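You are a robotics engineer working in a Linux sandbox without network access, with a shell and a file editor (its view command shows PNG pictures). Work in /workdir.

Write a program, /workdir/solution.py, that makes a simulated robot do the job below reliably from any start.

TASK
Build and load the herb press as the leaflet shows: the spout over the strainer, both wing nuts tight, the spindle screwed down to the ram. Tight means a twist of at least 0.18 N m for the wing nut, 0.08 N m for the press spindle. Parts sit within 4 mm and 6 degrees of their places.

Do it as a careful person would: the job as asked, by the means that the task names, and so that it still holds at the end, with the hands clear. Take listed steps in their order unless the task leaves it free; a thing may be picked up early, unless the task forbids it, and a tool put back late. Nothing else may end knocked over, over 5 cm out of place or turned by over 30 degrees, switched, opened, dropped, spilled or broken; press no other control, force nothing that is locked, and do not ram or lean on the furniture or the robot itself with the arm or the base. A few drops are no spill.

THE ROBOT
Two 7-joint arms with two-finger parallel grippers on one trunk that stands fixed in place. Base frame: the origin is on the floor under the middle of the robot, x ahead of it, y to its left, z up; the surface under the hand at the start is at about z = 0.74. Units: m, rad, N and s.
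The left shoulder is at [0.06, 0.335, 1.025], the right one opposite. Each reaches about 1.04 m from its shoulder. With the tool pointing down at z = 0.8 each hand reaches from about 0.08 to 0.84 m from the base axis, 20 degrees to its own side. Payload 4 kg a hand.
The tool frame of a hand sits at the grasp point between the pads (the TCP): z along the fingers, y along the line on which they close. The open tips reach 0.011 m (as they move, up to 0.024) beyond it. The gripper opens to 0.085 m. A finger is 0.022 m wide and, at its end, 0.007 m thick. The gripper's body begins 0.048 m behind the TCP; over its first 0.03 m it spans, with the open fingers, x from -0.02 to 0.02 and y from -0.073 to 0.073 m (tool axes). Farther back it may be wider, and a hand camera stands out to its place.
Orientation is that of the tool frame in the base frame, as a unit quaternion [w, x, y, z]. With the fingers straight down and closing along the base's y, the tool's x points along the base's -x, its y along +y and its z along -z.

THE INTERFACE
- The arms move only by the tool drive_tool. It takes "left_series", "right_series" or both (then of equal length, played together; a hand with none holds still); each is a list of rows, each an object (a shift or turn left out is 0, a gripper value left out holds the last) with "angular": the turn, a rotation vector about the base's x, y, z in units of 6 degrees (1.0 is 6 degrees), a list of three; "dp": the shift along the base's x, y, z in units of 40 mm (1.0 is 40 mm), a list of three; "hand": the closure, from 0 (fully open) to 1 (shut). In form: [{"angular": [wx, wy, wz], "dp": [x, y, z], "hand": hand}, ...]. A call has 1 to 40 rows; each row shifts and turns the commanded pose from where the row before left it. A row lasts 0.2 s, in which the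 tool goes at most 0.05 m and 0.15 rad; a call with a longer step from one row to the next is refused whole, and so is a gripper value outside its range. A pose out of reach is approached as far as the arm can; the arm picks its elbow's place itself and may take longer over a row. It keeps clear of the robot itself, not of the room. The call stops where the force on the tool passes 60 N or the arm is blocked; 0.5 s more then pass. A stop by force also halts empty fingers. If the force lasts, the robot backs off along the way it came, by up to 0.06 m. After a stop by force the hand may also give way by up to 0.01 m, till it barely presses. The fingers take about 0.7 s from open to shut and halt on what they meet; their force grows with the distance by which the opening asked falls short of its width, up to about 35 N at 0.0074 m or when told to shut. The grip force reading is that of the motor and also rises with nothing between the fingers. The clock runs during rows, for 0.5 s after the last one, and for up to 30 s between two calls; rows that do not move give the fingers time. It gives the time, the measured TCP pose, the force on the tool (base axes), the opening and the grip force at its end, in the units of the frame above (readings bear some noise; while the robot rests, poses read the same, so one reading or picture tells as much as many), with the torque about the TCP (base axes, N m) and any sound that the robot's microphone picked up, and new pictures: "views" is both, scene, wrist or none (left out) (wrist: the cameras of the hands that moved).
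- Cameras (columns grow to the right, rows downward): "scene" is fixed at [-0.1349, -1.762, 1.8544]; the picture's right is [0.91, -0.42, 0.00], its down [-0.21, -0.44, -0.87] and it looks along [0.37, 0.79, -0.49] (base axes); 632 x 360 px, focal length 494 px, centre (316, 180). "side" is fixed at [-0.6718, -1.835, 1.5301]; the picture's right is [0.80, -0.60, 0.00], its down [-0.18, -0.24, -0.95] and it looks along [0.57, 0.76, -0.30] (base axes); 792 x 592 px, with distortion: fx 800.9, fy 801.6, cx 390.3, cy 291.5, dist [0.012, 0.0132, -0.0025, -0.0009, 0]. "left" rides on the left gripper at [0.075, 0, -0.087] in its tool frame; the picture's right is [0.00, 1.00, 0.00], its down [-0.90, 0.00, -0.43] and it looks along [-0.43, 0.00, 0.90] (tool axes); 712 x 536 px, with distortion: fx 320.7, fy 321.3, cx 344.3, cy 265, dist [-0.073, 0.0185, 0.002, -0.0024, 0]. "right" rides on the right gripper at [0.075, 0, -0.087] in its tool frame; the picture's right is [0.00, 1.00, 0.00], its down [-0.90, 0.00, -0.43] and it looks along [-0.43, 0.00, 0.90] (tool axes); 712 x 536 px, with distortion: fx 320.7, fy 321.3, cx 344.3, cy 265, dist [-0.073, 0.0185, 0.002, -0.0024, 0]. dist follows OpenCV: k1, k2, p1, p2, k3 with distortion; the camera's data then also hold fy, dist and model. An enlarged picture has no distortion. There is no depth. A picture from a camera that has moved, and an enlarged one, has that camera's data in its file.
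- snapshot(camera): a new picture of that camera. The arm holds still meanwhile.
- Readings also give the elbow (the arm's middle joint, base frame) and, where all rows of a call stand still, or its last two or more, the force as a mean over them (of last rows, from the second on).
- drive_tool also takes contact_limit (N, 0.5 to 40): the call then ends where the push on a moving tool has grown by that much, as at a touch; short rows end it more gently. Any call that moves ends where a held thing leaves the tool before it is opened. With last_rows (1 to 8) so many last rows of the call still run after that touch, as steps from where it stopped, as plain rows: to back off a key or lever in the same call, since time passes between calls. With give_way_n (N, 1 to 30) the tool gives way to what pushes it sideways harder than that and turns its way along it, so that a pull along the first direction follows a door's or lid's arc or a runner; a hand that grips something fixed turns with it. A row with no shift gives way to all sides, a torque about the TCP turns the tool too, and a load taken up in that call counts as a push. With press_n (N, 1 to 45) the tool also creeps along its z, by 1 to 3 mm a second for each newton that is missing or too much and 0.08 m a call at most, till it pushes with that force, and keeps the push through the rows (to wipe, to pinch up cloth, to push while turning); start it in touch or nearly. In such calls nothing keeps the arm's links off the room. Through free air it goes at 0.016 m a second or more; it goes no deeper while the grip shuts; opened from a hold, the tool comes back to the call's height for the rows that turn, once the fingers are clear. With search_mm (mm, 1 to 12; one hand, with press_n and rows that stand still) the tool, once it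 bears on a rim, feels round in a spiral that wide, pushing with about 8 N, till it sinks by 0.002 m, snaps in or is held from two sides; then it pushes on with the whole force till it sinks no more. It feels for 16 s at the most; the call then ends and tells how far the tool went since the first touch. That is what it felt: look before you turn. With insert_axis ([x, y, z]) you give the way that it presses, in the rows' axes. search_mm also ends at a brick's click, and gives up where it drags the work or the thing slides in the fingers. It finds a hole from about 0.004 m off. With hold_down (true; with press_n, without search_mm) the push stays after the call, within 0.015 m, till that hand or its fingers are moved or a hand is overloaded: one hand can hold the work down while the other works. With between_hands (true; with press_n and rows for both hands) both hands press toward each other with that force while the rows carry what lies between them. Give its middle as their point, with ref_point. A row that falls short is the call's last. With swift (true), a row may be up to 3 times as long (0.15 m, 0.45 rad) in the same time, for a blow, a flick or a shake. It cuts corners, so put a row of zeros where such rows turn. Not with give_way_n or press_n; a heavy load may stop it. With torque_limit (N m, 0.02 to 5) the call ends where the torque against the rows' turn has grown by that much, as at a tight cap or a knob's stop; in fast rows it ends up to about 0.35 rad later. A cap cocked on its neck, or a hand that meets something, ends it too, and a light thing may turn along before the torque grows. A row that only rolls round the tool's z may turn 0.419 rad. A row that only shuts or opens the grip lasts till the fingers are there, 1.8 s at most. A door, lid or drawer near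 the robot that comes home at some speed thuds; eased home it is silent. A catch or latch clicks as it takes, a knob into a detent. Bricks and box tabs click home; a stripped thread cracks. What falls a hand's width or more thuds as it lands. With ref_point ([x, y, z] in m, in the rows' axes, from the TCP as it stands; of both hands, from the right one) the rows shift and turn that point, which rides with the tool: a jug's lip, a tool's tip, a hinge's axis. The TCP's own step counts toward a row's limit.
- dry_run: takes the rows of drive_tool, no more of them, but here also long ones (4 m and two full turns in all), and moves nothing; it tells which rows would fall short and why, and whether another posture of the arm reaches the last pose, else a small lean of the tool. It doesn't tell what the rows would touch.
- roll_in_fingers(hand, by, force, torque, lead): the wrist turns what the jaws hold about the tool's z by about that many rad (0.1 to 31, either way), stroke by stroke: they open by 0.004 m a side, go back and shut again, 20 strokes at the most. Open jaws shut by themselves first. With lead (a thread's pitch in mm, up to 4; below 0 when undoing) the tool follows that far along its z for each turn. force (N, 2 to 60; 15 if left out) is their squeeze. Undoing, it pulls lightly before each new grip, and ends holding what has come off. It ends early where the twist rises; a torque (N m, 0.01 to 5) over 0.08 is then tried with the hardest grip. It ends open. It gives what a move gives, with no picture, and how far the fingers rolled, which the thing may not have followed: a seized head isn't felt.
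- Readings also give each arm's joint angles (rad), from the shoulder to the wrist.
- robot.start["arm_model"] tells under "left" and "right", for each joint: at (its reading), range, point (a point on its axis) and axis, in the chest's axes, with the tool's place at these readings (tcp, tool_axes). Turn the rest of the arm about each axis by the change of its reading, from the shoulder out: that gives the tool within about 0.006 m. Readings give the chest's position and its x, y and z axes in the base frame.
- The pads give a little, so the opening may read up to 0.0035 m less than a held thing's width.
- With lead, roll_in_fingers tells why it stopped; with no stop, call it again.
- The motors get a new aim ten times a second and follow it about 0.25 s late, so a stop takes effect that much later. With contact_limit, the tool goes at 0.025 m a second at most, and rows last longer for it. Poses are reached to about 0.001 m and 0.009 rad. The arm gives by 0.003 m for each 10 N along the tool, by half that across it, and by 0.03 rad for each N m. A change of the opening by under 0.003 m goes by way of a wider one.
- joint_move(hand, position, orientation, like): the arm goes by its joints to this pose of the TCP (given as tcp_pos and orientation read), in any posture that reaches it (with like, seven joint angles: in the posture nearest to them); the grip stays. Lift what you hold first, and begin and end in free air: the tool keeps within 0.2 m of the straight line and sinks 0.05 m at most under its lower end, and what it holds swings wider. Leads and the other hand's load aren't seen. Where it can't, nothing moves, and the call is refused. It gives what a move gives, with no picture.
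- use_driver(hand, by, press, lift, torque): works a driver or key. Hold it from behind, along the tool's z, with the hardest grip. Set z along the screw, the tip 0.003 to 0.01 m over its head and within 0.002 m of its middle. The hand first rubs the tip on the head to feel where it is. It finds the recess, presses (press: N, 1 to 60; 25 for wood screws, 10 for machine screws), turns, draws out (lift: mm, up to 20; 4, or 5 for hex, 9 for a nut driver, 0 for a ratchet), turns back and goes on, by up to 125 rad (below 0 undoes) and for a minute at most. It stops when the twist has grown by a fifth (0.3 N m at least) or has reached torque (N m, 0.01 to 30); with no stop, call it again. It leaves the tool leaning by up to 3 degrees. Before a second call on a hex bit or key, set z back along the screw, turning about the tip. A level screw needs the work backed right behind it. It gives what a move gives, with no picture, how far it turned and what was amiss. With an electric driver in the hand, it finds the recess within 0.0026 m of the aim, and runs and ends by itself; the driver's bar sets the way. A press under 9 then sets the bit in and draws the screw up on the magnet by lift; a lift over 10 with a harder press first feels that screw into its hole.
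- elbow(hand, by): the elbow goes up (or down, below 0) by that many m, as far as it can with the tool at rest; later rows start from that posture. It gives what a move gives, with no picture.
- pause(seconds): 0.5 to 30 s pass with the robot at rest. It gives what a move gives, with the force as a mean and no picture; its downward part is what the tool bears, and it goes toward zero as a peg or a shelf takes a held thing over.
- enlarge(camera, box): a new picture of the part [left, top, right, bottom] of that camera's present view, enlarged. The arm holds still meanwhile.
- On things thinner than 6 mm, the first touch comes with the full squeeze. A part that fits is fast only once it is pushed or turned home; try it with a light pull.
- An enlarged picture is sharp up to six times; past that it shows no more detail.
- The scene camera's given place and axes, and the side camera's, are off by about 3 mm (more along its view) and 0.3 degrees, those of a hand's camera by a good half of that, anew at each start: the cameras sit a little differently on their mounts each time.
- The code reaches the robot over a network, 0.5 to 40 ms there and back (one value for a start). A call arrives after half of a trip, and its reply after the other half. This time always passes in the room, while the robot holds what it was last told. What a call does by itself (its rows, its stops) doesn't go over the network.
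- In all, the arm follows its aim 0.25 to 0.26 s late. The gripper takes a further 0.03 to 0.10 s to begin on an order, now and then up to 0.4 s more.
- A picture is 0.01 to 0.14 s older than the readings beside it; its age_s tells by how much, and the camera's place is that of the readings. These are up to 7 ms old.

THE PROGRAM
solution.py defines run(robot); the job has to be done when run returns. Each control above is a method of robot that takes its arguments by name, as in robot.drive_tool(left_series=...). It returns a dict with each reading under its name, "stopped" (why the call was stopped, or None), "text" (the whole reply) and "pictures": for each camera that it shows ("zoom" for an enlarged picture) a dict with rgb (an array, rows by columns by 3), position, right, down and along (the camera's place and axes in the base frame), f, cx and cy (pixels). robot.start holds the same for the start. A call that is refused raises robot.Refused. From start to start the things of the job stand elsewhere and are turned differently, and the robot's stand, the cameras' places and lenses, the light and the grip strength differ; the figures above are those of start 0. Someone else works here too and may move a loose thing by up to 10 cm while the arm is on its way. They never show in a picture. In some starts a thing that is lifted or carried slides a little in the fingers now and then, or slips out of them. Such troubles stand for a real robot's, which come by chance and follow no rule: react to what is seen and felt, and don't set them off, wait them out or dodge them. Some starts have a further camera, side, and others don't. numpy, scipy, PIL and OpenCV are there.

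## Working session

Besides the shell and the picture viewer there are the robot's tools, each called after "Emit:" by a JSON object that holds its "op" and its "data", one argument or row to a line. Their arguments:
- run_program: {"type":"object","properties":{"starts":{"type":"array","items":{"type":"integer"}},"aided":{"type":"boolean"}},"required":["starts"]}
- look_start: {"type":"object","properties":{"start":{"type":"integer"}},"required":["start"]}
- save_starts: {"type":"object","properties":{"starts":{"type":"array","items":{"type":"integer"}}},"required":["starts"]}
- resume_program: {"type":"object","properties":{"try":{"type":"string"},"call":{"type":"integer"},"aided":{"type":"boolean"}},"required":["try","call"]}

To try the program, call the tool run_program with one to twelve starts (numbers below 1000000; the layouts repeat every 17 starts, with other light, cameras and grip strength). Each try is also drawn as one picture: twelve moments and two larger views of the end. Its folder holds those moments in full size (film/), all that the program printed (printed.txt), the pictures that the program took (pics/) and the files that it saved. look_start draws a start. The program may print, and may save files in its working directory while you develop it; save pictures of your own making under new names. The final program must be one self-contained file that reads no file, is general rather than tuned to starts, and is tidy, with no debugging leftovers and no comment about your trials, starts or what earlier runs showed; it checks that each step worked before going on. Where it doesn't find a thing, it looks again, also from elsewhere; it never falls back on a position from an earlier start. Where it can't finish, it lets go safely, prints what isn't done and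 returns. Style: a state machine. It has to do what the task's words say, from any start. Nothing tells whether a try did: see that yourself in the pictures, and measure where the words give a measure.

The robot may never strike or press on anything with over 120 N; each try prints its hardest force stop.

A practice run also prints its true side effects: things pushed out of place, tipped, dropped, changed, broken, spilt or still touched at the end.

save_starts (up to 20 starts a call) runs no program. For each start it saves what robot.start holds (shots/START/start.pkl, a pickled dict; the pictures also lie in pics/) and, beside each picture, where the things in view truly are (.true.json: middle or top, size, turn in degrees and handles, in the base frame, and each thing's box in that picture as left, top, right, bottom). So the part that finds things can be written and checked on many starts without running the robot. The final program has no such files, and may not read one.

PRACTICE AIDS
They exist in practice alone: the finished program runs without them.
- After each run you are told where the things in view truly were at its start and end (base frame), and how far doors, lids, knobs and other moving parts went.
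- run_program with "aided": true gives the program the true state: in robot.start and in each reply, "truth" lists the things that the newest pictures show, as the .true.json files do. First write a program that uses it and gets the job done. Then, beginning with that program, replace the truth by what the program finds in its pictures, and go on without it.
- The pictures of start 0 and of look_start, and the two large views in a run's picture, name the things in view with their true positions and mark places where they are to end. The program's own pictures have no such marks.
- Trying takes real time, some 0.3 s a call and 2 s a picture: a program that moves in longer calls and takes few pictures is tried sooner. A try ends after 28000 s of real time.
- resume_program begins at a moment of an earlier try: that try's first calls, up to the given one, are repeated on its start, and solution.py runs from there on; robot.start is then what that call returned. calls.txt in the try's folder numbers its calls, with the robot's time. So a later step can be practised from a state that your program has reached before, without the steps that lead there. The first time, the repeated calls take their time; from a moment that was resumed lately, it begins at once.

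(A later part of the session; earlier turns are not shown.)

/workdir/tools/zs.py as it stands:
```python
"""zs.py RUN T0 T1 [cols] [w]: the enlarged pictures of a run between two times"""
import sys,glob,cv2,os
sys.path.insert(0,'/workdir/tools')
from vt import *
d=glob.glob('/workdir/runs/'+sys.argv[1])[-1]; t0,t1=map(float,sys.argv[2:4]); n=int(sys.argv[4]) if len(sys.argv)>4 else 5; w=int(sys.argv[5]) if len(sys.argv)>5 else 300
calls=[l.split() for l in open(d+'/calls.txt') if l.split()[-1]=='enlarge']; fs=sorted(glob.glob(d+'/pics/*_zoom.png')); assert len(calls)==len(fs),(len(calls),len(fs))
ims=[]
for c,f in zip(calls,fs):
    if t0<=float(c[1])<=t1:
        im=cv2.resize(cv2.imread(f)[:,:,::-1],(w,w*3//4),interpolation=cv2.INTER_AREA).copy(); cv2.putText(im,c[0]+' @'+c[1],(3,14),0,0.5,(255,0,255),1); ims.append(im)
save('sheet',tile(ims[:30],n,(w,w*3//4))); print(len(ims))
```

```bash
cd /workdir; cat src/60_plan.py | sed -n 1,255p; sed -n 255,470p src/70_job.py; python tools/zs.py 043_start107 1290 1560 6 260
```

```text
# ---------------------------------------------------------------- planning

@dataclass(eq=False)
class Thing:
    kind: Kind
    pose: Pose
    views: list = field(default_factory=list)
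    seated: bool = False

    @property
    def middle(self):
        return self.pose(self.kind.shape.middle)

    @property
    def top(self):
        return self.pose(self.kind.shape.skin(0.01))[:, 2].max()

    @property
    def fallen(self):
        return tilt_of(self.pose) > 15 * DEG


@dataclass(eq=False)
class Step:
    """A picture of the leaflet: a kind of part and its place on the frame, in mm.

    entry: how far it slides in or over. guide: the part whose middle it has to meet, if not the frame itself.
    pitch, travel, twist: a thread's lead, about how far it is screwed down, and the torque to leave it with, in N m.
    """
    kind: Kind
    spot: tuple
    height: float
    entry: float
    guide: Kind = None
    pitch: float = 0
    travel: float = 0
    twist: float = 0
    thing: Thing = None


def leaflet_steps():
    return [
        Step(CUP, RING, 12, 6),
        Step(STRAINER, RING, 34, 8, CUP),
        Step(PAN, PEDESTAL, 58, 5),
        Step(DISC, PEDESTAL, 67, 9, PAN),
        Step(BAG, PEDESTAL, 78, 1, DISC),
        Step(BASKET, PEDESTAL, 67, 36, DISC),
        Step(RAM, PEDESTAL, 103, 19, BASKET),
        Step(BEAM, PEDESTAL, 153, 33),
        *(Step(COLLAR, post, 169, 17) for post in POSTS),
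        *(Step(NUT, post, 185.5, 1, pitch=1.5, travel=7.5, twist=0.35) for post in POSTS),
        Step(SPINDLE, PEDESTAL, 172, 1, BEAM, pitch=5, travel=26.5, twist=0.2),
    ]


@dataclass(eq=False)
class Grip:
    """The tool's pose in the frame of the thing that it holds; a shallow grip feels whether it can go deeper."""
    pose: Pose
    width: float
    cost: float = 0
    deeper: float = 0


@dataclass(frozen=True)
class Hold:
    """A way to hold a part, in mm and degrees.

    heights: of the fingertips, the best first. places: of the middle of the jaws at heading 0.
    """
    width: float
    heights: tuple
    headings: tuple = (0,)
    places: tuple = ((0, 0),)
    cost: float = 0


HOLDS = {
    CUP: [Hold(46, (12, 20))],
    STRAINER: [Hold(50, (8, 12))],
    PAN: [Hold(4, (10.8,), range(0, 360, 30), ((0, 50.3), (0, -50.3)))],
    DISC: [Hold(50.4, (1.5, 4, 7))],
    BAG: [Hold(48, (5, 8))],
    BASKET: [Hold(58.5, (32, 43))],
    RAM: [Hold(23.7, (22, 30))],
    BEAM: [Hold(37.6, (2, 7)), Hold(21.4, (2, 7), places=((33, 0), (-33, 0)), cost=2),
           Hold(21.4, (2, 7), places=((48, 0), (-48, 0)), cost=3)],
    COLLAR: [Hold(23, (1.3, 3.5)), Hold(23, (1.3,), places=((5, 0), (-5, 0)), cost=4)],
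    NUT: [Hold(19, (1.3, 4)), Hold(19, (1.3,), (-22, 22), cost=1.5), Hold(46.8, (6, 9.5), (90,), cost=3),
          Hold(3.9, (11, 13.5), places=((15, 0), (-15, 0)), cost=4)],
    SPINDLE: [Hold(51.5, (52, 42), (0, 15))],
}
SPOUT_HOLDS = (Hold(16.6, (11,), (90,), ((-69, 0),)), Hold(16.6, (11,), (270,), ((69, 0),)))
# Where the jaws can close on a part that has fallen over: its width there, the middle, and the line of the jaws.
PINCHES = {
    CUP: [(46, (0, 0, 17), EY)],
    STRAINER: [(50, (0, 0, 13), EY)],
    PAN: [(16.6, (0, -66, 16), EX)],
    DISC: [(50.4, (0, 0, 5.6), EY)],
    BAG: [(48, (0, 0, 12.5), EY)],
    BASKET: [(58.5, (0, 0, 34), EY)],
    RAM: [(23.7, (0, 0, 28), EY)],
    BEAM: [(37.6, (0, 0, 8), EY), (15.7, (35, 0, 8), EZ)],
    COLLAR: [(23, (0, 0, 4.4), EY)],
    NUT: [(46.8, (0, 0, 14.3), EX), (19, (0, 0, 5), EY)],
    SPINDLE: [(51.5, (0, 0, 69), EY), (51.5, (0, 0, 69), unit([0.26, 0.97, 0])), (13.2, (0, 0, 35), EY)],
}
# For screwing: how much wider the fingers open between strokes, the height of their tips, and the most that the hand
# may lean as it starts the thread.
THREAD_HOLDS = {NUT: (36, 3, 7), SPINDLE: (12, 54, 32)}
LEANS = (0, -12, 12, -24, 24, -36, 36, -50)
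ROOM = 12 * MM
WRIST_POINTS = Shape().tube(70, 0, -370, -260).skin(0.02)


def hand_points(gap):
    return np.vstack([gripper_shape(round(min(gap, OPEN), 3)).skin(6 * MM), WRIST_POINTS])


def fits_round(kind, tool, width):
    return gripper_shape(width + 8 * MM).distance(tool.local(kind.shape.skin(3 * MM))).min() > 0


@lru_cache(None)
def grips(kind, holds=None):
    found = []
    for hold in holds or HOLDS[kind]:
        width = hold.width * MM
        for heading, (x, y), height, lean in product(hold.headings, hold.places, hold.heights, LEANS):
            rank, turn, sin = hold.heights.index(height), rot(-EY * lean * DEG) @ DOWN, math.sin(lean * DEG)
            tips = np.array([x + 12 * sin, y, height + 11 * abs(sin)]) * MM
            pose = flat((0, 0, 0), heading * DEG) @ Pose(tips - fingertip(width) * turn[:, 2], turn)
            if fits_round(kind, pose, width):
                found.append(Grip(pose, width, hold.cost + 2.5 * rank + (lean / 17) ** 2, 1.5 * MM * bool(rank)))
    return found


def righting(kind, tool, width):
    """The most upright pose in which a thing that is held like this can be set on the origin."""
    hanging = swing(tool.axis, -EZ)
    turn = rotvec(swing(hanging[:, 2], EZ))
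    for lean in np.r_[np.arange(min(np.linalg.norm(turn), MOST_LEAN), 0, -4 * DEG), 0]:
        pose = kind.shape.resting(rot(unit(turn) * lean) @ hanging)
        if (pose @ tool)(hand_points(width + 9 * MM))[:, 2].min() > -0.5 * MM:
            break
    return pose


@lru_cache(None)
def righting_grips(kind):
    """Grips from all sides; the nearer to upright they can set the part down, the cheaper."""
    found = []
    for (width, middle, line), sense, lean in product(PINCHES[kind], (1, -1), range(0, 360, 10)):
        turn = swing(EY, sense * line) @ rot(EY * lean * DEG)
        for aside, depth, cost in ((0, 12, 0), (0, 6, 1), (5, 5, 2), (-5, 5, 2), (7.5, 3, 4), (-7.5, 3, 4)):
            tool = Pose(np.multiply(middle, MM), turn) @ Pose([aside * MM, 0, depth * MM - fingertip(width * MM)])
            if fits_round(kind, tool, width * MM):
                pose = righting(kind, tool, width * MM)
                cost += 1 + (tilt_of(pose) / DEG / 12) ** 2 + (lean_of(pose @ tool) / DEG / 20) ** 2
                found.append(Grip(tool, width * MM, cost))
    return found


def alike(pose, fold):
    """The poses in which a thing looks the same as in this one."""
    count = fold or 24
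    return [pose @ flat((0, 0, 0), 2 * math.pi * i / count) for i in range(count)]


def clearance(points, others, stretch=8, most=ROOM):
    """How far the points keep from the table and from the others. Heights count stretch times."""
    low, high = points.min(0), points.max(0)
    least = min(most, stretch * (low[2] - TABLE))
    for shape, pose in others:
        middle = pose(shape.middle)
        if np.linalg.norm(middle - np.clip(middle, low, high)) < shape.radius + most:
            local = pose.local(points)
            near = local[((local > shape.bounds[0] - [most, most, 1]) & (local < shape.bounds[1] + most)).all(1)]
            if len(near):
                least = min(least, shape.distance(near, stretch, filled=True).min())
    return least


def tightness(tool, gaps, others):
    """A cost for the want of room round the hand at this pose, with its fingers at each of the gaps."""
    room = clearance(tool(np.vstack([hand_points(gap) for gap in gaps])), others)
    return 8 * (1 - room / ROOM) ** 2 + 30 * (room < 2 * MM) if room > -1 * MM else math.inf


def cheapest(options, extra_cost):
    """The least sum of a known cost and one that takes time to tell, with its option."""
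    best = (math.inf, None)
    for cost, option in sorted(options, key=lambda entry: entry[0]):
        if cost >= best[0]:
            break
        best = min(best, (cost + extra_cost(option), option), key=lambda entry: entry[0])
    return best


def plan_taking(arm, thing, grip, others):
    """The cost of the best way to take a thing with this grip, and that way: the tool's pose and its opening."""
    options, poses = [], alike(thing.pose, thing.kind.fold)
    if thing.fallen and thing.kind.reversible:
        poses += [pose @ Pose(2 * thing.kind.shape.middle, DOWN) for pose in poses]
    for pose in poses:
        tool = pose @ grip.pose
        if abs(tool.R[2, 1]) > 0.4:
            continue
        cost = arm.strain(tool) + 0.02 * abs(wrap(tool.yaw - arm.tool.yaw))
        cost += (lean_of(tool) / DEG / 20) ** 2 + (tool.R[2, 1] / 0.15) ** 2
        options += [(cost + extra, (tool, grip.width + spare)) for spare, extra in ((14 * MM, 0), (7 * MM, 1.5))]
    return cheapest(options, lambda way: tightness(way[0], (way[1], grip.width), others))


def first_stroke(tool):
    """How far to turn a part to start its thread: a leaning hand has to swing round it, and gets less far."""
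    return 4.5 if lean_of(tool) < 6 * DEG else 1.8


def plan_placing(arm, grip, places, others, step=None):
    """The cost of the best way to leave a held thing at one of the places, and that place."""
    threaded = step is not None and step.pitch > 0
    if threaded and (lean_of(grip.pose) > THREAD_HOLDS[step.kind][2] * DEG or grip.width != grips(step.kind)[0].width):
        return math.inf, None
    above = ((step.entry if step else 0) + 2) * MM * EZ
    options = []
    for place in places:
        tool = place @ grip.pose
        if threaded:
            stroke = first_stroke(tool)
            cost = max(arm.strain(tool.shifted(above).turned(-EZ * stroke * t, place.p)) for t in (0.1, 0.5, 0.9))
            cost += 3 * max(stroke - LAST_ROLL + arm.side * arm.roll(tool), 0) ** 2
        else:
            cost = max(arm.strain(tool), arm.strain(tool.shifted(above))) + 0.05 * abs(wrap(tool.yaw - arm.tool.yaw))
        options.append((cost, place))
    gaps = (grip.width, grip.width + 9 * MM)
    return cheapest(options, lambda place: tightness((place @ grip.pose).shifted(1.5 * MM * EZ), gaps, others))


def free_spots(shape, table, others):
    """Places on the table or in a tray where a thing may fit between the others, each with a cost."""
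    spots = np.array([(x, y, 0) for x in np.arange(0.3, 0.75, 0.012) for y in np.arange(-0.4, 0.4, 0.012)])
    spots[:, 2] = ground(spots, others)
    room = within(table, spots)
    for other, pose in others:
        room = np.minimum(room, other.distance(pose.local(spots + 2 * MM * EZ), 100, filled=True))
    keep = (room > shape.bounds[1, :2].min() + 6 * MM) & (spots[:, 2] < TABLE + 8 * MM)
    return zip(4 * np.maximum(1 - (room[keep] - shape.radius) / 0.04, 0), spots[keep])


def route(arm, goal, points, others, least):
    """Poses up, over and down to the goal, no higher than it takes to keep the points of hand and load clear."""
        self.check_hold()
        if not touched:
            raise Setback(f"the {self.thing.kind.name} meets nothing where it should rest")
        note("lowered", (arm.tool.p - goal.p) / MM)  # dev
        return arm.tool.p[2] - goal.p[2]

    # Planning

    def plan(self, steps, things):
        """Pick the step, part, arm and grip that are easiest together. A grip that keeps failing costs more."""
        def cost_of(option):
            step, thing, arm, grip = option
            others = self.others(thing)
            taking, way = plan_taking(arm, thing, grip, others)
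            if taking == math.inf:
                return taking
            placing = plan_placing(arm, grip, self.seats(step), others, step)[0]
            ways[option] = way, placing < DETOUR
            return taking + min(placing, DETOUR)

        kind, ways = things[0].kind, {}
        options = [(grip.cost + 3 * (self.grips_tried.count(grip) // 2) + 0.3 * (arm is not self.arm),
                    (step, thing, arm, grip))
                   for step, thing, arm in product(steps, things, self.arms)
                   for grip in grips(kind) + (righting_grips(kind) if thing.fallen else [])]
        _, option = cheapest(options, cost_of)
        if option is None:
            self.things = [thing for thing in self.things if thing not in things]
            self.thing = None
            raise Setback(f"there is no way to take hold of the {kind.name}")
        self.step, self.thing, arm, self.grip = option
        self.taking, self.direct = ways[option]
        note("plan", arm.hand, "cost", _, "grip", self.grip.cost, self.grip.width, "direct", self.direct, "open", self.taking[1], "yaw", self.taking[0].yaw / DEG, "lean", angle_between(self.taking[0].axis, -EZ) / DEG)  # dev
        self.use(arm)

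    def free_place(self):
        """A clear place that the hand reaches and from which the part can be taken well to its seat."""
        kind, others, seat = self.thing.kind, self.others(self.thing), self.seat(self.step)
        ease = {arm: arm.strain(arm.rolled(seat.p + 0.03 * EZ, 0)) for arm in self.arms}
        options = []
        for cost, spot in free_spots(kind.shape, self.table, others):
            retaking = min(ease[arm] + arm.strain(arm.rolled(spot + 0.03 * EZ, 0)) for arm in self.arms)
            leaving = self.arm.strain(self.arm.rolled(spot + 0.03 * EZ, 0))
            options.append((cost + retaking + leaving + 3 * np.linalg.norm(spot - seat.p), flat(spot)))
        options.sort(key=lambda entry: entry[0])
        stance, skin, plans = righting(kind, self.grip.pose, self.grip.width), kind.shape.skin(6 * MM), []
        for cost, spot in options[:60:5] + options[60::40]:
            places = [pose @ stance for pose in alike(spot, 0)]
            clear = [place for place in places if clearance(place(skin) + MM * EZ, others) > 5 * MM]
            plans.append((cost, *plan_placing(self.arm, self.grip, clear, others)))
        place = min(plans, key=lambda plan: plan[0] + plan[1], default=[None])[-1]
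        if place is None:
            raise Setback(f"there is no free place to set the {self.thing.kind.name} down")
        return place

    def over_part(self, gap):
        """The planned grasp, raised until the fingertips are this far over the part."""
        tool = self.taking[0]
        return tool.shifted(EZ * max(self.thing.top + gap + 0.024 - tool.p[2], 0.01))

    def over_place(self, gap):
        """The tool's pose with the held part this far over where it first meets its place."""
        return (self.place @ self.grip.pose).shifted(EZ * (gap + self.direct * self.step.entry * MM))

    def aim_at_seat(self):
        """Aim the held part at its seat, turned as little as may be; tells whether the hand can take it there."""
        held, step = upright(self.thing.pose), self.step
        self.place = Pose(self.seat(step).p, held.R)
        if step.kind.fold and not step.pitch:
            self.place = min(self.seats(step), key=lambda seat: abs(wrap(seat.yaw - held.yaw)))
        return plan_placing(self.arm, self.grip, [self.place], self.others(self.thing), step)[0] < math.inf

    # The states

    def survey(self):
        """Look over the whole table, set the cameras true on the frame, and find everything."""
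        for arm in self.arms:
            if arm.joints[1] < 0 or arm.joints[2] > 0.5:
                arm.straighten()
        views = self.look_over_table(OTHER_STATIONS if self.setbacks % 2 else STATIONS)
        for arm in self.arms:
            arm.wood = wood_tone([view for view in views if view.arm is arm])
        self.table = table_outline(views)
        found = search(FRAME, views, [], self.table)
        if not found:
            raise Setback("the press frame is not to be seen")
        frame = Thing(FRAME, found[0][1])
        self.things, fits = [frame], []
        for arm in self.arms:
            self.use(arm)
            for roll in (2.1, 0, -2.1):
                self.travel(arm, arm.rolled((*frame.pose.p[:2], 0.99), roll))
                views.append(arm.look(frame.middle - 0.03 * EZ, 0.13))
            own = [view for view in views if view.arm is arm]
            fits.append(calibrate(arm, FRAME.shape, frame.pose, own, []))
            if agreement(FRAME.shape, fits[-1], own, []) < 0.5 - 0.08 * self.setbacks:
                raise Setback(f"the {arm.hand} camera's pictures do not fit together")
            note("calibrated", fits[-1].p, fits[-1].yaw / DEG, arm.mount_error.p / MM, rotvec(arm.mount_error.R) / DEG, arm.mount.p)  # dev
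        frame.pose, self.frame = mean_pose(fits), frame
        self.take_stock(views)
        if any(map(self.missing, PARTS)):
            self.take_stock(self.look_over_table(STATIONS if self.setbacks % 2 else OTHER_STATIONS))
        return State.CHOOSE

    def find(self):
        """Look for the part that the step needs: round the way that it has gone, or else over the whole table."""
        kind, lost, way = self.step.kind, self.thing, []
        self.thing, self.spout_true = None, False
        if lost in self.loose(kind):
            self.things.remove(lost)
            way = np.linspace(lost.pose.p, self.taking[0].p, 5)
            views = self.look_round(way[0])
            if np.linalg.norm((way[-1] - way[0])[:2]) > 0.1:
                views += self.look_round(way[-1])
        else:
            views = self.look_over_table(STATIONS if self.setbacks % 2 else OTHER_STATIONS)
        for view in views:
            self.review(view)
        if not self.track(kind, views, way):
            raise Setback(f"the {kind.name} is not to be seen")
        return State.CHOOSE

    def choose(self):
        """Take up the leaflet's next step."""
        to_do = [step for step in self.steps if not step.thing]
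        if not to_do:
            return State.FINISH
        self.step, kind = to_do[0], to_do[0].kind
        if not self.loose(kind):
            return State.FIND
        if self.pan_step.thing and not self.spout_true and self.spout_looks < MOST_SPOUT_LOOKS:
            return State.AIM_SPOUT
        self.plan([step for step in to_do if step.kind is kind], self.loose(kind))
        return State.APPROACH

    def approach(self):
        """Go over the part and see that it, and what is round it, is still there."""
        arm, was = self.arm, self.thing.pose
        self.approaches += 1
        if self.approaches > MOST_APPROACHES:
            return State.FINISH
        self.travel(arm, self.over_part(0.06), self.taking[1])
        self.review(arm.look())
        if not self.sight(self.thing):
            return State.FIND
        self.plan([self.step], [self.thing])
        if np.linalg.norm(self.thing.pose.p - was.p) > 0.015 or arm is not self.arm:
            return State.APPROACH
        return State.GRASP

    def grasp(self):
        """Take a last close look, feel down round the part and close the fingers on it."""
        arm, thing = self.arm, self.thing
        was, (tool, opening) = thing.pose, self.taking
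        self.travel(arm, self.over_part(0.012), opening)
        if not self.sight(thing):
            return State.FIND
        if np.linalg.norm(thing.pose.p - was.p) > 4 * MM:
            return State.APPROACH
        tool = thing.pose @ was.inverse() @ tool
        arm.go(arm.within_reach(tool.shifted(EZ * (arm.tool.p[2] - tool.p[2])), FARTHEST), 1 * MM)
        self.grips_tried.append(self.grip)
        deepest = tool.shifted(-self.grip.deeper * EZ)
        touched = arm.drive(arm.rows([deepest], 3.5 * MM), contact_limit=4)
        if not touched and arm.tool.p[2] > deepest.p[2] + 0.6 * MM:
            arm.feel(EZ * (deepest.p[2] - arm.tool.p[2]), 3)
        if arm.tool.p[2] > tool.p[2] + 2.5 * MM:
            raise Setback(f"the fingers met something on their way down to the {thing.kind.name}")
        self.close_fingers()
        off = tool.local(arm.tool.p) * [1, 0, 1]
        self.grip, thing.views = Grip(self.grip.pose @ Pose(off), self.grip.width), []
        return State.CARRY

    def carry(self):
        """Take the part over its seat or, where this grip will not do there, over a free place for a new one."""
        if self.direct:
            others = self.others(self.thing)
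            cost, self.place = plan_placing(self.arm, self.grip, self.seats(self.step), others, self.step)
            self.direct = cost < 2 * DETOUR
            note("aim", cost)  # dev
        if not self.direct:
            self.place = self.free_place()
        note("carry", self.direct, self.place.p, "tool yaw", (self.place @ self.grip.pose).yaw / DEG)  # dev
        self.travel(self.arm, self.over_place(0.02))
        return State.ALIGN if self.direct else State.SET_DOWN

    def set_down(self):
        self.sight_load()
        self.arm.go(self.over_place(8 * MM), 1.5 * MM)
        if self.lower(3) > 4 * MM:
            raise Setback(f"something lies where the {self.thing.kind.name} was to be set down")
        self.let_go()
        self.thing.pose = Pose([*self.thing.pose.p[:2], self.place.p[2]], upright(self.thing.pose).R)
        return State.FIND if tilt_of(self.place) > 3 * DEG else State.CHOOSE

    def align(self):
        """Measure the frame and the held part, and bring the part just over its seat."""
        arm = self.arm
        self.check_hold()
        self.sight_frame()
        for close in (False, True, True):
            self.sight_load()
            if not self.aim_at_seat():
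                raise Setback(f"the {self.thing.kind.name} sits badly in the fingers")
            goal = self.over_place(3 * MM)
            there = close and np.linalg.norm(goal.p - arm.tool.p) < 2.5 * MM
            arm.go(goal, 0.4 * MM if there else 1.5 * MM)
            if there:
                break
        return State.START_THREAD if self.step.pitch else State.INSERT

    def insert(self):
        """Lower the part onto its seat. Where it catches on a rim, aim anew, and then feel for the way in."""
        arm, step = self.arm, self.step
        goal, snug = self.place @ self.grip.pose, np.clip(0.3 * step.entry, 2.5, 6) * MM
        short = self.lower(4)
36
```

View /workdir/view/sheet.png

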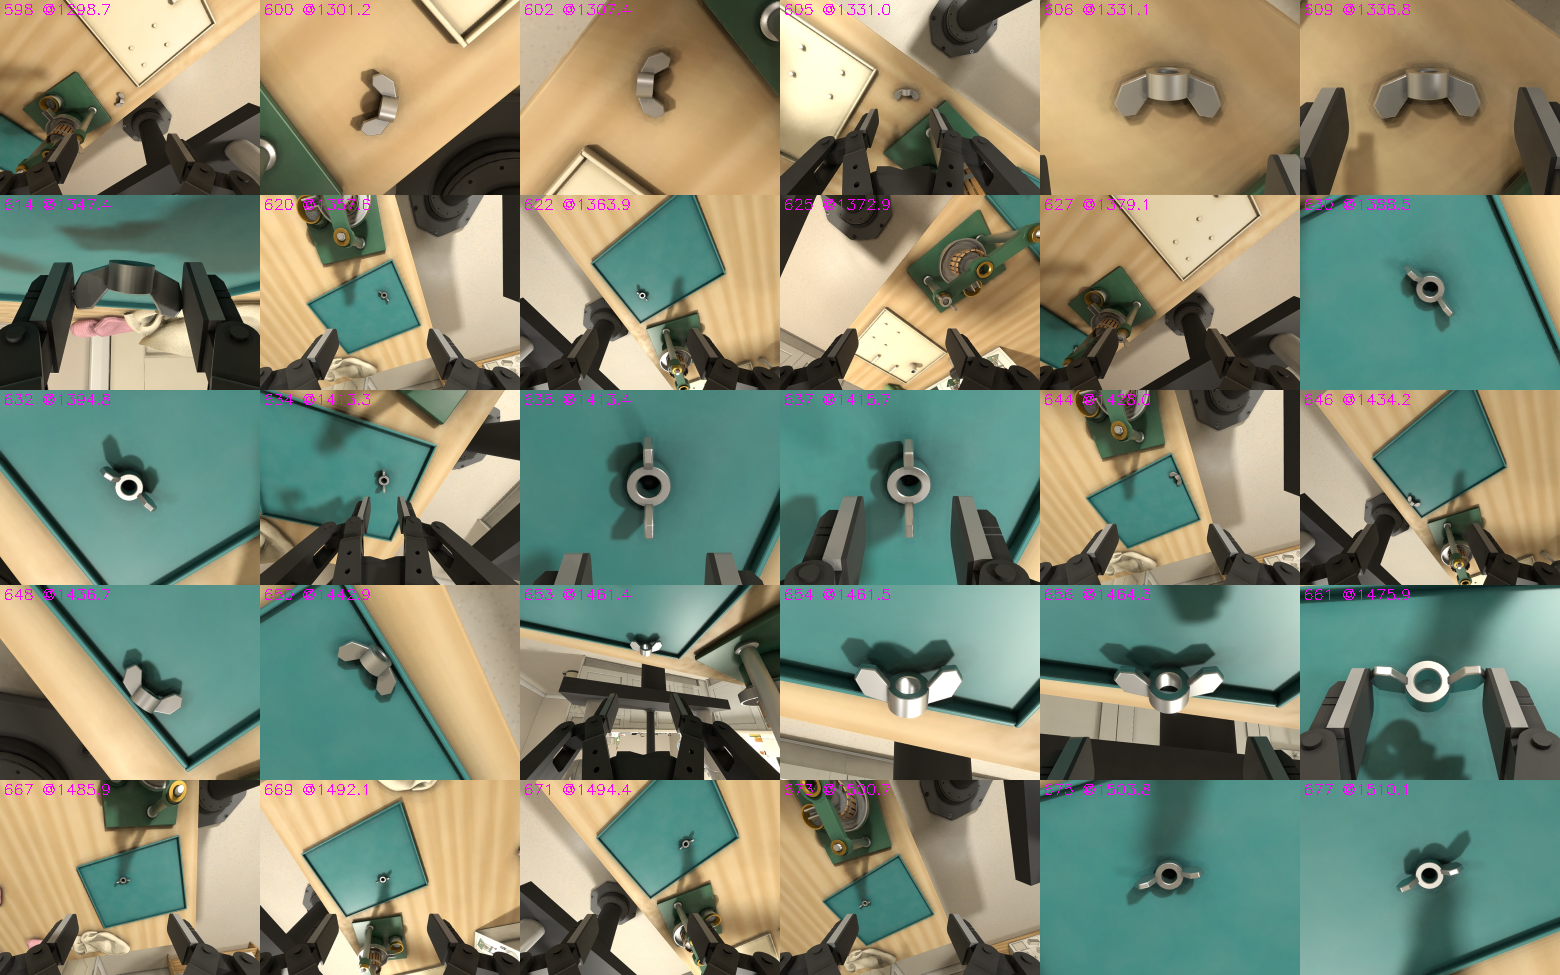

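```bash
cd /workdir; grep -n "approaches\|MOST_LEAN" solution.py; cat dev/tumble.py; cat runs/043_start107/printed.txt | cut -c1-120; sed -n 245,256p src/70_job.py
```

```text
1094:MOST_LEAN = 60 * DEG
1167:        if not NEAREST < length < FARTHEST or across > 0.27 or lean_of(pose) > MOST_LEAN + 3 * DEG:
1429:    for lean in np.r_[np.arange(min(np.linalg.norm(turn), MOST_LEAN), 0, -4 * DEG), 0]:
1600:        self.direct, self.holding, self.setbacks, self.approaches = True, False, 0, 0
1929:        self.approaches += 1
1930:        if self.approaches > MOST_APPROACHES:
2096:                self.setbacks = self.approaches = self.spout_looks = 0

class Tumbler(Job):
    """Drops parts on purpose. PLAN: kind -> list of (lean, height mm)."""
    def setup(s, plan, whole, seed):
        s.todo, s.whole, s.rng, s.dropped = {k: list(v) for k, v in plan.items()}, whole, np.random.default_rng(seed), set()
        s.spout_looks = 0 if whole else 99
        if not whole: s.steps = [[st for st in s.steps if st.kind is k][0] for k in plan]
    def plan(s, steps, things):
        if not s.whole and things[0].kind in s.dropped: things = [s.loose(things[0].kind)[-1]]
        k = things[0].kind
        if s.todo.get(k) and len(s.todo[k][0]) > 2 and not things[0].fallen:
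            real = globals()['grips']; sel = [g for g in real(k) if abs(math.degrees(math.asin(-g.pose.R[2, 0])) - s.todo[k][0][2]) < 1]
            globals()['grips'] = lambda kind: sel
            try: Job.plan(s, steps, things)
            finally: globals()['grips'] = real
        else: Job.plan(s, steps, things)
        if not s.whole: s.direct = False
    def choose(s):
        if not s.whole:
            for st in s.steps:
                k = st.kind
                if not st.thing and k in s.dropped and not s.todo[k] and not s.missing(k) and (not s.loose(k)[-1].fallen or k is SPINDLE and tilt_of(s.loose(k)[-1].pose) < 2):
                    st.thing = s.loose(k)[-1]; s.setbacks = s.approaches = 0; print('righted', k.name, 'real %.0f' % (time.time() - T0))
                if not st.thing and k in s.dropped and (s.setbacks > 1 or s.approaches > 7 or s.missing(k) and s.loose(k) and s.setbacks):
                    st.thing = 1; s.setbacks = s.approaches = 0; print('GAVE UP', k.name)
        return Job.choose(s)
    def carry(s):
        k, arm = s.thing.kind, s.arm
        if not s.todo.get(k) or s.thing.fallen: return Job.carry(s)
        lean, height, *_ = s.todo[k].pop(0); s.dropped.add(k); others = s.others(s.thing); s.setbacks = s.approaches = 0
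        pts = np.vstack([hand_points(OPEN), s.grip.pose.local(k.shape.skin(4 * MM))]); tops = relief(others, 0.015); best = []
        spots = list(free_spots(k.shape, s.table, others))
        for i in s.rng.permutation(len(spots))[:400].tolist() * 5:
            c, spot = spots[i]
            tool = arm.rolled(spot, s.rng.uniform(-2.2, 2.2)); tool = tool.turned(tool.R[:, 1] * lean * DEG)
            p = tool(pts); up = (tops(p) - p[:, 2]).max() + height * MM; tool = tool.shifted(up * EZ)
            d = np.linalg.norm(arm.stretch(tool)); bend, roll = arm.wrist(tool)
            if 0.34 < d < 0.7 and 0.5 < bend < 1.95 and abs(roll) < 2.3 and -arm.side * spot[1] < 0.15 and spot[0] < 0.68: best.append((c * 0.5 + 100 * up, tool))
        if not best and abs(lean) > 8: s.todo[k].insert(0, (lean - math.copysign(8, lean), height)); return s.carry()
        tool = min(best, key=lambda e: e[0])[1]
        s.travel(arm, tool); s.check_hold()
        note('DROP', k.name, lean, height, 'tilt', tilt_of(s.thing.pose) / DEG, s.thing.middle)
        arm.set_gap(min(s.grip.width + 0.03, OPEN)); s.holding = False; arm.rise(0.08)
        return State.FIND
def run(raw):
    job = Tumbler(Counting(raw)); seed = int(abs(raw.start['left_tcp_pos'][0]) * 1e4)
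    job.setup(PLAN, WHOLE, seed)
    try: job.run()
    except Exception: note(traceback.format_exc()); raise
carry: the left arm was stopped: stopped in row 7 (left hand): the held thing left the tool; the commanded pose is now t
the oil cup is in place
the strainer is in place
carry: the left arm was stopped: stopped in row 17 (left hand): the held thing left the tool; the commanded pose is now 
check: the drip pan is not seen in its place
the drip pan is in place
the drain disc is in place
the herb bag is in place
the stave basket is in place
the ram is in place
the beam is in place
the collar is in place
the collar is in place
carry: the right arm was stopped: stopped in row 7 (right hand): the held thing left the tool; the commanded pose is now
carry: the right arm was stopped: stopped in row 10 (right hand): the held thing left the tool; the commanded pose is no
the wing nut is tight at 0.40 N m
the wing nut is in place
carry: the left arm was stopped: stopped in row 7 (left hand): the held thing left the tool; the commanded pose is now t
the wing nut is tight at 0.36 N m
the wing nut is in place
the spindle is tight at 0.36 N m
the spindle is in place
The press is built and loaded.
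    def let_go(self):
        """Open the fingers a little and draw them up clear of the thing."""
        self.arm.set_gap(self.grip.width + 9 * MM)
        self.holding = False
        self.arm.rise(max(self.thing.top + 0.055 - self.arm.tool.p[2], 0.03))

    def lower(self, force):
        """Lower the held part until it bears; gives how far it stayed above its place."""
        arm, goal = self.arm, self.place @ self.grip.pose
        touched = arm.feel(EZ * (goal.p[2] - 14 * MM - arm.tool.p[2]), force)
        self.check_hold()
        if not touched:
```

```bash
cd /workdir; ls runs/043_start107 dev; ls runs/043_start107/pics | sed -n 150,156p; f=$(ls runs/043_start107/pics/*.json | sed -n 170p); cat $f; echo; cat tools/mk.py; sed -n 1,60p src/70_job.py; sed -n 557,650p src/70_job.py
```

```text
dev:
built.py
calib14.pkl
collar_test.py
colours.pkl
e1.py
err14.pkl
hooks.py
mini.py
p1.py
pan_test.py
peg_test.py
rim_test.py
src_before_drop
survey_run.py
t1.py
t10.py
t11.py
t12.py
t13.py
t14.py
t15.py
t16.py
t2.py
t20.py
t21.py
t22.py
t23.py
t24.py
t25.py
t26.py
t27.py
t28.py
t29.py
t3.py
t30.py
t31.py
t32.py
t33.py
t34.py
t35.py
t36.py
t37.py
t38.py
t39.py
t4.py
t40.py
t41.py
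t42.py
t43.py
t44.py
t45.py
t46.py
t47.py
t48.py
t49.py
t5.py
t50.py
t51.py
t6.py
t7.py
t8.py
t9.py
true_job.py
tumble.py
x_spout.py
x_strip.py

runs/043_start107:
calls.txt
film
film.png
pics
printed.txt
solution.py
203_zoom.png
205_zoom.json
205_zoom.png
212_zoom.json
212_zoom.png
215_zoom.json
215_zoom.png
{"position": [0.4292, -0.0361, 1.1265], "right": [0.7744, 0.6327, -0.0019], "down": [0.5723, -0.6992, 0.4287], "along": [0.2699, -0.333, -0.9035], "f": 352.9, "cx": 338.2, "cy": 319.7, "age_s": 0.031}
"""mk.py [final] [resume=path] [stop=expr] [exp=file]"""
import sys,glob,re
a=dict(x.split('=',1) if '=' in x else (x,1) for x in sys.argv[1:])
src=''.join(open(f).read() for f in sorted(glob.glob('/workdir/src/[0-9]*.py')))
if 'final' in a: src=''.join(l for l in src.splitlines(True) if not l.rstrip().endswith('# dev'))
else:
    res=sorted(glob.glob('/workdir/runs/'+a['resume']))[-1] if 'resume' in a else None
    if res: print(res)
    src+=open('/workdir/dev/hooks.py').read()+f"\nRESUME={res!r}\nSTOP_AT={'lambda job,state: '+a['stop'] if 'stop' in a else None}\n"
    if 'exp' in a: src+=open(a['exp']).read()
open('/workdir/solution.py','w').write(src); compile(src,'s','exec'); print(len(src.splitlines()),'lines')


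# ---------------------------------------------------------------- the job

class State(Enum):
    SURVEY = auto()
    FIND = auto()
    CHOOSE = auto()
    APPROACH = auto()
    GRASP = auto()
    CARRY = auto()
    SET_DOWN = auto()
    ALIGN = auto()
    INSERT = auto()
    START_THREAD = auto()
    REGRIP = auto()
    SCREW = auto()
    TIGHTEN = auto()
    CHECK = auto()
    AIM_SPOUT = auto()
    RECOVER = auto()
    FINISH = auto()


# Where the hands stand to look over the table: x, the lean outward in degrees, and y of the left and the right hand.
STATIONS = ((0.40, 0, 0.14, -0.44), (0.40, 0, 0.44, -0.14), (0.62, 10, 0.44, -0.14), (0.62, 10, 0.14, -0.44))
OTHER_STATIONS = ((0.32, -8, 0.30, -0.30), (0.52, 4, 0.52, -0.02), (0.70, 16, 0.30, -0.30), (0.52, 4, 0.02, -0.52))
SEARCH_ORDER = (TEAL_TRAY, CREAM_TRAY, LEAFLET, PAN, BEAM, DISC, SPINDLE, BAG, STRAINER, CUP, BASKET, RAM, COLLAR, NUT)
# Parts of a hand camera's picture that leave out the gripper's body.
MIDDLE, WIDE = (110, 0, 602, 370), (57, 0, 655, 450)
DETOUR = 20
MOST_SETBACKS, MOST_APPROACHES, MOST_SPOUT_LOOKS = 12, 20, 4


class Job:
    """The state machine. Each state is a method that gives the next state."""

    def __init__(self, robot):
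        self.robot = robot
        self.troubles = (Setback, robot.Refused, ValueError, cv2.error)
        self.arms = [Arm(robot, "left"), Arm(robot, "right")]
        self.steps = leaflet_steps()
        self.pan_step = next(step for step in self.steps if step.kind is PAN)
        self.things, self.table, self.frame = [], None, None
        self.arm = self.step = self.thing = self.grip = self.taking = self.place = None
        self.direct, self.holding, self.setbacks, self.approaches = True, False, 0, 0
        self.turned = self.idle_twist = None
        self.grips_tried, self.spout_true, self.spout_looks = [], False, 0

    def run(self, state=State.SURVEY):
        while state:
            checkpoint(self, state)  # dev
            try:
                state = getattr(self, state.name.lower())()
            except self.troubles as setback:
                print(f"{state.name.lower()}: {setback}")
                self.setbacks += 1
                state = State.RECOVER if self.setbacks < MOST_SETBACKS else State.FINISH

    # What is known about the table
    def check(self):
        """See that the part sits where it belongs, if need be from a second side."""
        arm, thing, step = self.arm, self.thing, self.step
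        kind, others = thing.kind, self.others(thing)
        seat = Pose(self.seat(step).p - step.travel * MM * EZ, upright(thing.pose).R if step.pitch else self.place.R)
        for least in (kind.least, 0.7 * kind.least):
            view = arm.look(seat(kind.shape.middle), kind.shape.radius + 0.015)
            merit, pose = fit_seated(kind, seat, view, others, range(-30, 31, 10) if step.pitch else (0,))
            note("check", merit, (pose.p - seat.p) / MM, angle_between(pose.axis, EZ) / DEG, wrap(pose.yaw - self.frame.pose.yaw) / DEG)  # dev
            show("check", view, thing.kind, pose, others, expected=seat)  # dev
            if merit > least and np.linalg.norm(pose.p - seat.p) < 3.5 * MM and tilt_of(pose) < 5 * DEG:
                thing.pose, thing.seated, step.thing = pose, True, thing
                self.turned, self.grips_tried = None, []
                self.setbacks = self.approaches = self.spout_looks = 0
                self.spout_true = self.spout_true and kind is not RAM
                print(f"the {kind.name} is in place")
                return State.CHOOSE
            self.travel(arm, arm.rolled(seat.p + 0.14 * EZ, -math.copysign(1, arm.roll(arm.tool))))
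        raise Setback(f"the {kind.name} is not seen in its place")

    def aim_spout(self):
        """See that the spout points over the strainer. If the pan has turned, take it by the spout and turn it back."""
        pan, seat = self.pan_step.thing, self.seat(self.pan_step)
        others = self.others(pan)
        self.spout_looks += 1
        options = [(grip.cost + 2 * self.grips_tried.count(grip) + 2 * (arm is not self.arm), (arm, grip))
                   for arm, grip in product(self.arms, grips(PAN, SPOUT_HOLDS))]
        cost, option = cheapest(options, lambda option: plan_taking(option[0], pan, option[1], others)[0])
        if cost == math.inf:
            raise Setback("there is no way to the spout")
        arm, grip = option
        opening = grip.width + 14 * MM
        self.use(arm)
        self.travel(arm, (pan.pose @ grip.pose).shifted(0.06 * EZ), opening)
        view = arm.look(pan.middle, PAN.shape.radius)
        pose = follow_spout(fit_seated(PAN, pan.pose, view, others)[1], view, others, 25)
        show("spout", view, PAN, pose or pan.pose, others)  # dev
        if pose is None:
            self.grips_tried.append(grip)
            raise Setback("the spout is not to be seen")
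        pan.pose = flat([*pose.p[:2], seat.p[2]], pose.yaw)
        note("spout", arm.hand, cost, grip.cost, (pose.p - seat.p) / MM, wrap(pose.yaw - seat.yaw) / DEG)  # dev
        self.spout_true = abs(wrap(pose.yaw - seat.yaw)) < (1.5 + 0.5 * self.spout_looks) * DEG
        if not self.spout_true:
            arm.go((pan.pose @ grip.pose).shifted(0.018 * EZ), 1 * MM)
            if not arm.feel(-0.018 * EZ, 3):
                arm.set_gap(grip.width - 2 * MM)
                arm.drive(arm.rows([(seat @ grip.pose).shifted(EZ * (arm.tool.p - seat(grip.pose.p)))], 1 * MM),
                          contact_limit=8)
                arm.set_gap(opening)
            arm.rise(0.04)
        return State.CHOOSE

    def recover(self):
        """Get the hand clear after a setback, and go on from what it now holds."""
        if not self.frame:
            return State.SURVEY
        if not self.thing or self.thing.seated:
            return State.CHOOSE
        if self.turned is not None:
            return State.REGRIP
        if self.has_hold():
            if self.arm.pull(max(self.over_place(0.02).p[2] - self.arm.tool.p[2], 0.01), 9):
                self.direct = self.direct and (self.setbacks % 3 != 0 or self.thing.kind is SPINDLE)
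                return State.CARRY
            self.check_hold()
            self.let_go()
            return State.CHECK
        over_seat = self.holding and np.linalg.norm((self.arm.tool.p - self.seat(self.step).p)[:2]) < 0.06
        self.holding = False
        if self.arm.gap < self.taking[1]:
            self.arm.set_gap(self.taking[1])
        self.arm.rise(0.06)
        return State.CHECK if over_seat and self.direct and not self.step.pitch else State.FIND

    def finish(self):
        """Let go, take the hands away and say what is left undone."""
        with suppress(*self.troubles):
            if self.has_hold() and self.turned is None:
                self.arm.feel(-0.3 * EZ, 4, 4 * MM)
                self.check_hold()
            if self.holding:
                self.let_go()
            for arm in self.arms:
                self.park(arm)
        missing = [step.kind.name for step in self.steps if not step.thing]
        missing += ["spout over the strainer"] * (not self.spout_true)
        print("Not done: " + ", ".join(missing) if missing else "The press is built and loaded.")
        return None


def run(robot):
    Job(robot).run()
```

```bash
cd /workdir; cat src/50_arm.py
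```

```text
# ---------------------------------------------------------------- arms

OPEN = 0.085
UPPER_ARM, FOREARM, WRIST = 0.4208, 0.3143, 0.3095
NEAREST, FARTHEST, EASY_REACH = 0.28, 0.731, 0.715
LAST_ROLL = 2.4
MOST_LEAN = 60 * DEG
USUAL_POSTURE = [-0.4, 0.45, -1.0, 1.5, 0.4, 1.5, 2.5]
STILL = [{}, {}]


class Setback(Exception):
    """Something did not go as planned."""


class Arm:
    """One arm, with its gripper and its camera."""

    def __init__(self, robot, hand):
        self.robot, self.hand = robot, hand
        self.side = 1 if hand == "left" else -1
        self.shoulder = np.add(robot.start["chest position"], [0.06, 0.335 * self.side, 0])
        self.lens = robot.start["pictures"][hand]
        self.mounts, self.mount, self.mount_error, self.wood = [], None, Pose(), None
        self.sway, self.fell_short = np.zeros(3), False
        self.read(robot.start)

    def read(self, reply):
        def reading(name):
            return np.array(reply[f"{self.hand}_{name}"])
        self.tool = Pose(reading("tcp_pos"), Rotation.from_quat(np.roll(reading("orientation"), -1)).as_matrix())
        self.gap, self.joints = float(reading("finger_gap")), reading("joint angles")
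        self.moment = reading("moment")
        self.force = reading("ft_force")  # dev
        self.reply = reply  # dev
        return reply["stopped"]

    def look(self, point=None, radius=0.05, box=None):
        """A picture of all that the camera sees, or of what lies within the radius of a point."""
        size = np.array(self.lens["rgb"].shape[1::-1])
        if point is not None:
            x, y, depth = (self.tool @ self.mount).local(point)
            ray = np.array([x, y]) / max(depth, 0.03)
            middle = [self.lens["cx"], self.lens["cy"]] + self.lens["f"] * ray * (1 + self.lens["dist"][0] * ray @ ray)
            half = size * np.clip(self.lens["f"] * radius / max(depth, 0.03) / size[1], 0.1, 0.5)
            middle = np.clip(middle, half, size - half)
            box = [*(middle - half), *(middle + half)]
        reply = self.robot.enlarge(camera=self.hand, box=[int(v) for v in box or (0, 0, *size)])
        view = View(reply["pictures"]["zoom"], self)
        if len(self.mounts) < 30:
            self.mounts.append(self.tool.inverse() @ view.nominal)
            self.mount = mean_pose(self.mounts)
        self.tool = view.tool
        return view

    # What the arm can do

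    def stretch(self, pose):
        """The line from the shoulder to the wrist."""
        return pose.p - WRIST * pose.axis - self.shoulder

    def wrist(self, pose):
        """About how far the wrist bends at this pose, and where the last joint stands; the elbow is up and out."""
        line = self.stretch(pose)
        length, along, aside = np.linalg.norm(line), unit(line), unit([-line[1], line[0], 0])
        cos = min((length ** 2 + FOREARM ** 2 - UPPER_ARM ** 2) / (2 * length * FOREARM), 1)
        sag = 0.877 * unit(along * along[2] - EZ) - 0.479 * self.side * aside
        x, y, z = (cos * along + math.sqrt(max(1 - cos ** 2, 0)) * sag) @ pose.R
        return math.atan2(math.hypot(x, y), z), self.side * math.atan2(-y, x)

    def roll(self, pose):
        return self.wrist(pose)[1]

    def rolled(self, point, roll):
        """The tool pointing down at a point, with the last joint at about this angle."""
        pose = Pose(point, DOWN)
        return pose.turned(EZ * self.side * (self.roll(pose) - roll))

    def strain(self, pose):
        """How awkward a pose is for this arm; infinite where it is out of reach."""
        length, across = np.linalg.norm(self.stretch(pose)), -self.side * pose.p[1]
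        if not NEAREST < length < FARTHEST or across > 0.27 or lean_of(pose) > MOST_LEAN + 3 * DEG:
            return math.inf
        bend, roll = self.wrist(pose)
        excess = np.maximum([(length - 0.65) / 0.045, (abs(roll) - 2) / 0.45, across / 0.15,
                             (bend - 1.8) / 0.06, (0.7 - bend) / 0.1], 0)
        return excess[0] ** 3 + excess[1:] @ excess[1:] if 0.3 < bend < 2 else math.inf

    def within_reach(self, pose, limit=EASY_REACH):
        """The pose, leaning as far as it must for the wrist to get there."""
        for _ in range(6):
            line = self.stretch(pose)
            excess = np.linalg.norm(line) - np.clip(np.linalg.norm(line), NEAREST, limit)
            lever = np.cross(pose.axis, unit(line))
            pose = pose.turned(lever * np.clip(excess / WRIST / max(lever @ lever, 0.1), -0.2, 0.2))
        return pose

    def sweep(self, start, goal):
        """Poses along the line from start to goal, turning the way that the last joint allows."""
        def line(roll):
            turn = math.hypot(roll, angle_between(start.axis, goal.axis))
            count = math.ceil(max(np.linalg.norm(goal.p - start.p) / 0.04, turn / 0.13, 1))
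            return [Pose(start.p + t * (goal.p - start.p),
                         swing(start.axis, start.axis + t * (goal.axis - start.axis)) @ start.R @ rot(EZ * roll * t))
                    for t in np.arange(count + 1) / count]

        left = start.R.T @ swing(goal.axis, start.axis) @ goal.R
        shortest = math.atan2(left[1, 0], left[0, 0])
        rolls = np.unwrap([self.roll(pose) for pose in line(shortest)])
        last_joint = self.joints[6] + rolls[-1] - rolls[0]
        too_far = abs(last_joint - 0.35) > math.pi and abs(shortest) > 0.3
        return line(shortest - too_far * math.copysign(2 * math.pi, last_joint * self.side))

    # Moving

    @property
    def steady(self):
        """The tool's pose without the little sway that differs from move to move."""
        return self.tool.shifted(-self.sway)

    def rows(self, poses, step=0.045, turn_step=0.145):
        """The rows that take the tool from where it stands through the poses."""
        rows = []
        for a, b in zip([self.steady, *poses], poses):
            shift, turn = b.p - a.p, rotvec(b.R @ a.R.T)
            count = math.ceil(max(np.linalg.norm(shift) / step, np.linalg.norm(turn) / turn_step, 1))
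            rows += [{"dp": (shift / count / 0.04).tolist(), "angular": (turn / count / (6 * DEG)).tolist()}] * count
        return rows

    @staticmethod
    def opening(gap):
        return {"hand": float(np.clip(1 - gap / OPEN, 0, 1))}

    def drive(self, rows, **options):
        """Play the rows; gives the reason where they were stopped."""
        for first in range(0, len(rows), 40):
            series = rows[first:first + 40]
            expected = self.steady.p + 0.04 * np.sum([row.get("dp", np.zeros(3)) for row in series], axis=0)
            stopped = self.read(self.robot.drive_tool(**{f"{self.hand}_series": series}, **options))
            off = self.tool.p - expected
            self.sway = 0.5 * off * (not stopped and np.linalg.norm(off) < 2 * MM)
            trace(self, len(rows), options)  # dev
            if stopped:
                return stopped
        return None

    def follow(self, poses, gap=None):
        """Move through free air, and come to rest."""
        rows = self.rows(poses) + STILL
        if gap is not None:
            rows[0] = rows[0] | self.opening(gap)
        stopped = self.drive(rows)
        if stopped:
            raise Setback(f"the {self.hand} arm was stopped: {stopped}")

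    def go(self, pose, within):
        """Move a short way to a pose, and correct what is left."""
        for _ in range(3):
            off = pose.p - self.steady.p
            if np.linalg.norm(off * [1, 1, 0.5]) < within and np.linalg.norm(rotvec(pose.R @ self.tool.R.T)) < 0.012:
                return
            self.follow([pose])
        if np.linalg.norm(pose.p - self.tool.p) > within + 3 * MM:
            self.fell_short = True
            raise Setback(f"the {self.hand} arm falls short")

    def feel(self, shift, force, step=1.5 * MM, **options):
        """Move by a shift until the tool meets this force; tells whether it did."""
        return bool(self.drive(self.rows([self.steady.shifted(shift)], step), contact_limit=force, **options))

    def pull(self, height, force):
        """Draw the tool up with this force at the most; tells whether it came."""
        start = self.tool.p[2]
        return not self.feel(height * EZ, force, min(height / 8, 4 * MM)) and self.tool.p[2] > start + 0.4 * height

    def set_gap(self, gap):
        self.drive([self.opening(gap)])

    def spin(self, angle, step, lead=0, **options):
        """Turn the upright tool anticlockwise, rising by the lead for each turn; gives the reason for a stop."""
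        count = max(1, math.ceil(abs(angle) / step))
        row = {"angular": [0, 0, angle / count / (6 * DEG)], "dp": [0, 0, angle / count / (2 * math.pi) * lead / 0.04]}
        return self.drive([row] * count + [{}], **options)

    def spin_left(self, sense):
        """How far the last joint still lets the tool turn anticlockwise (sense 1) or clockwise (sense -1)."""
        return LAST_ROLL + sense * self.side * self.joints[6]

    def rise(self, height):
        shares = (0.25, 0.5, 1)
        self.follow([self.within_reach(self.tool.shifted(t * height * EZ), FARTHEST - 0.015 * t) for t in shares])

    def straighten(self):
        """Lift the hand, and bring the arm by its joints into its usual posture."""
        self.fell_short = False
        if self.tool.p[2] < 1.02:
            self.rise(1.06 - self.tool.p[2])
        with suppress(self.robot.Refused):
            self.read(self.robot.joint_move(hand=self.hand, position=[0.4, 0.3 * self.side, 1.12],
                                            orientation=[0, 0, 1, 0], like=USUAL_POSTURE))
            trace(self, 0, "joint_move")  # dev
```

Emit:
{"op": "save_starts", "data": {
  "starts": [107]
}}

```text
shots/107: start.pkl, pics/000_scene.true.json, pics/000_right.true.json, pics/000_left.true.json, pics/000_side.true.json
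```

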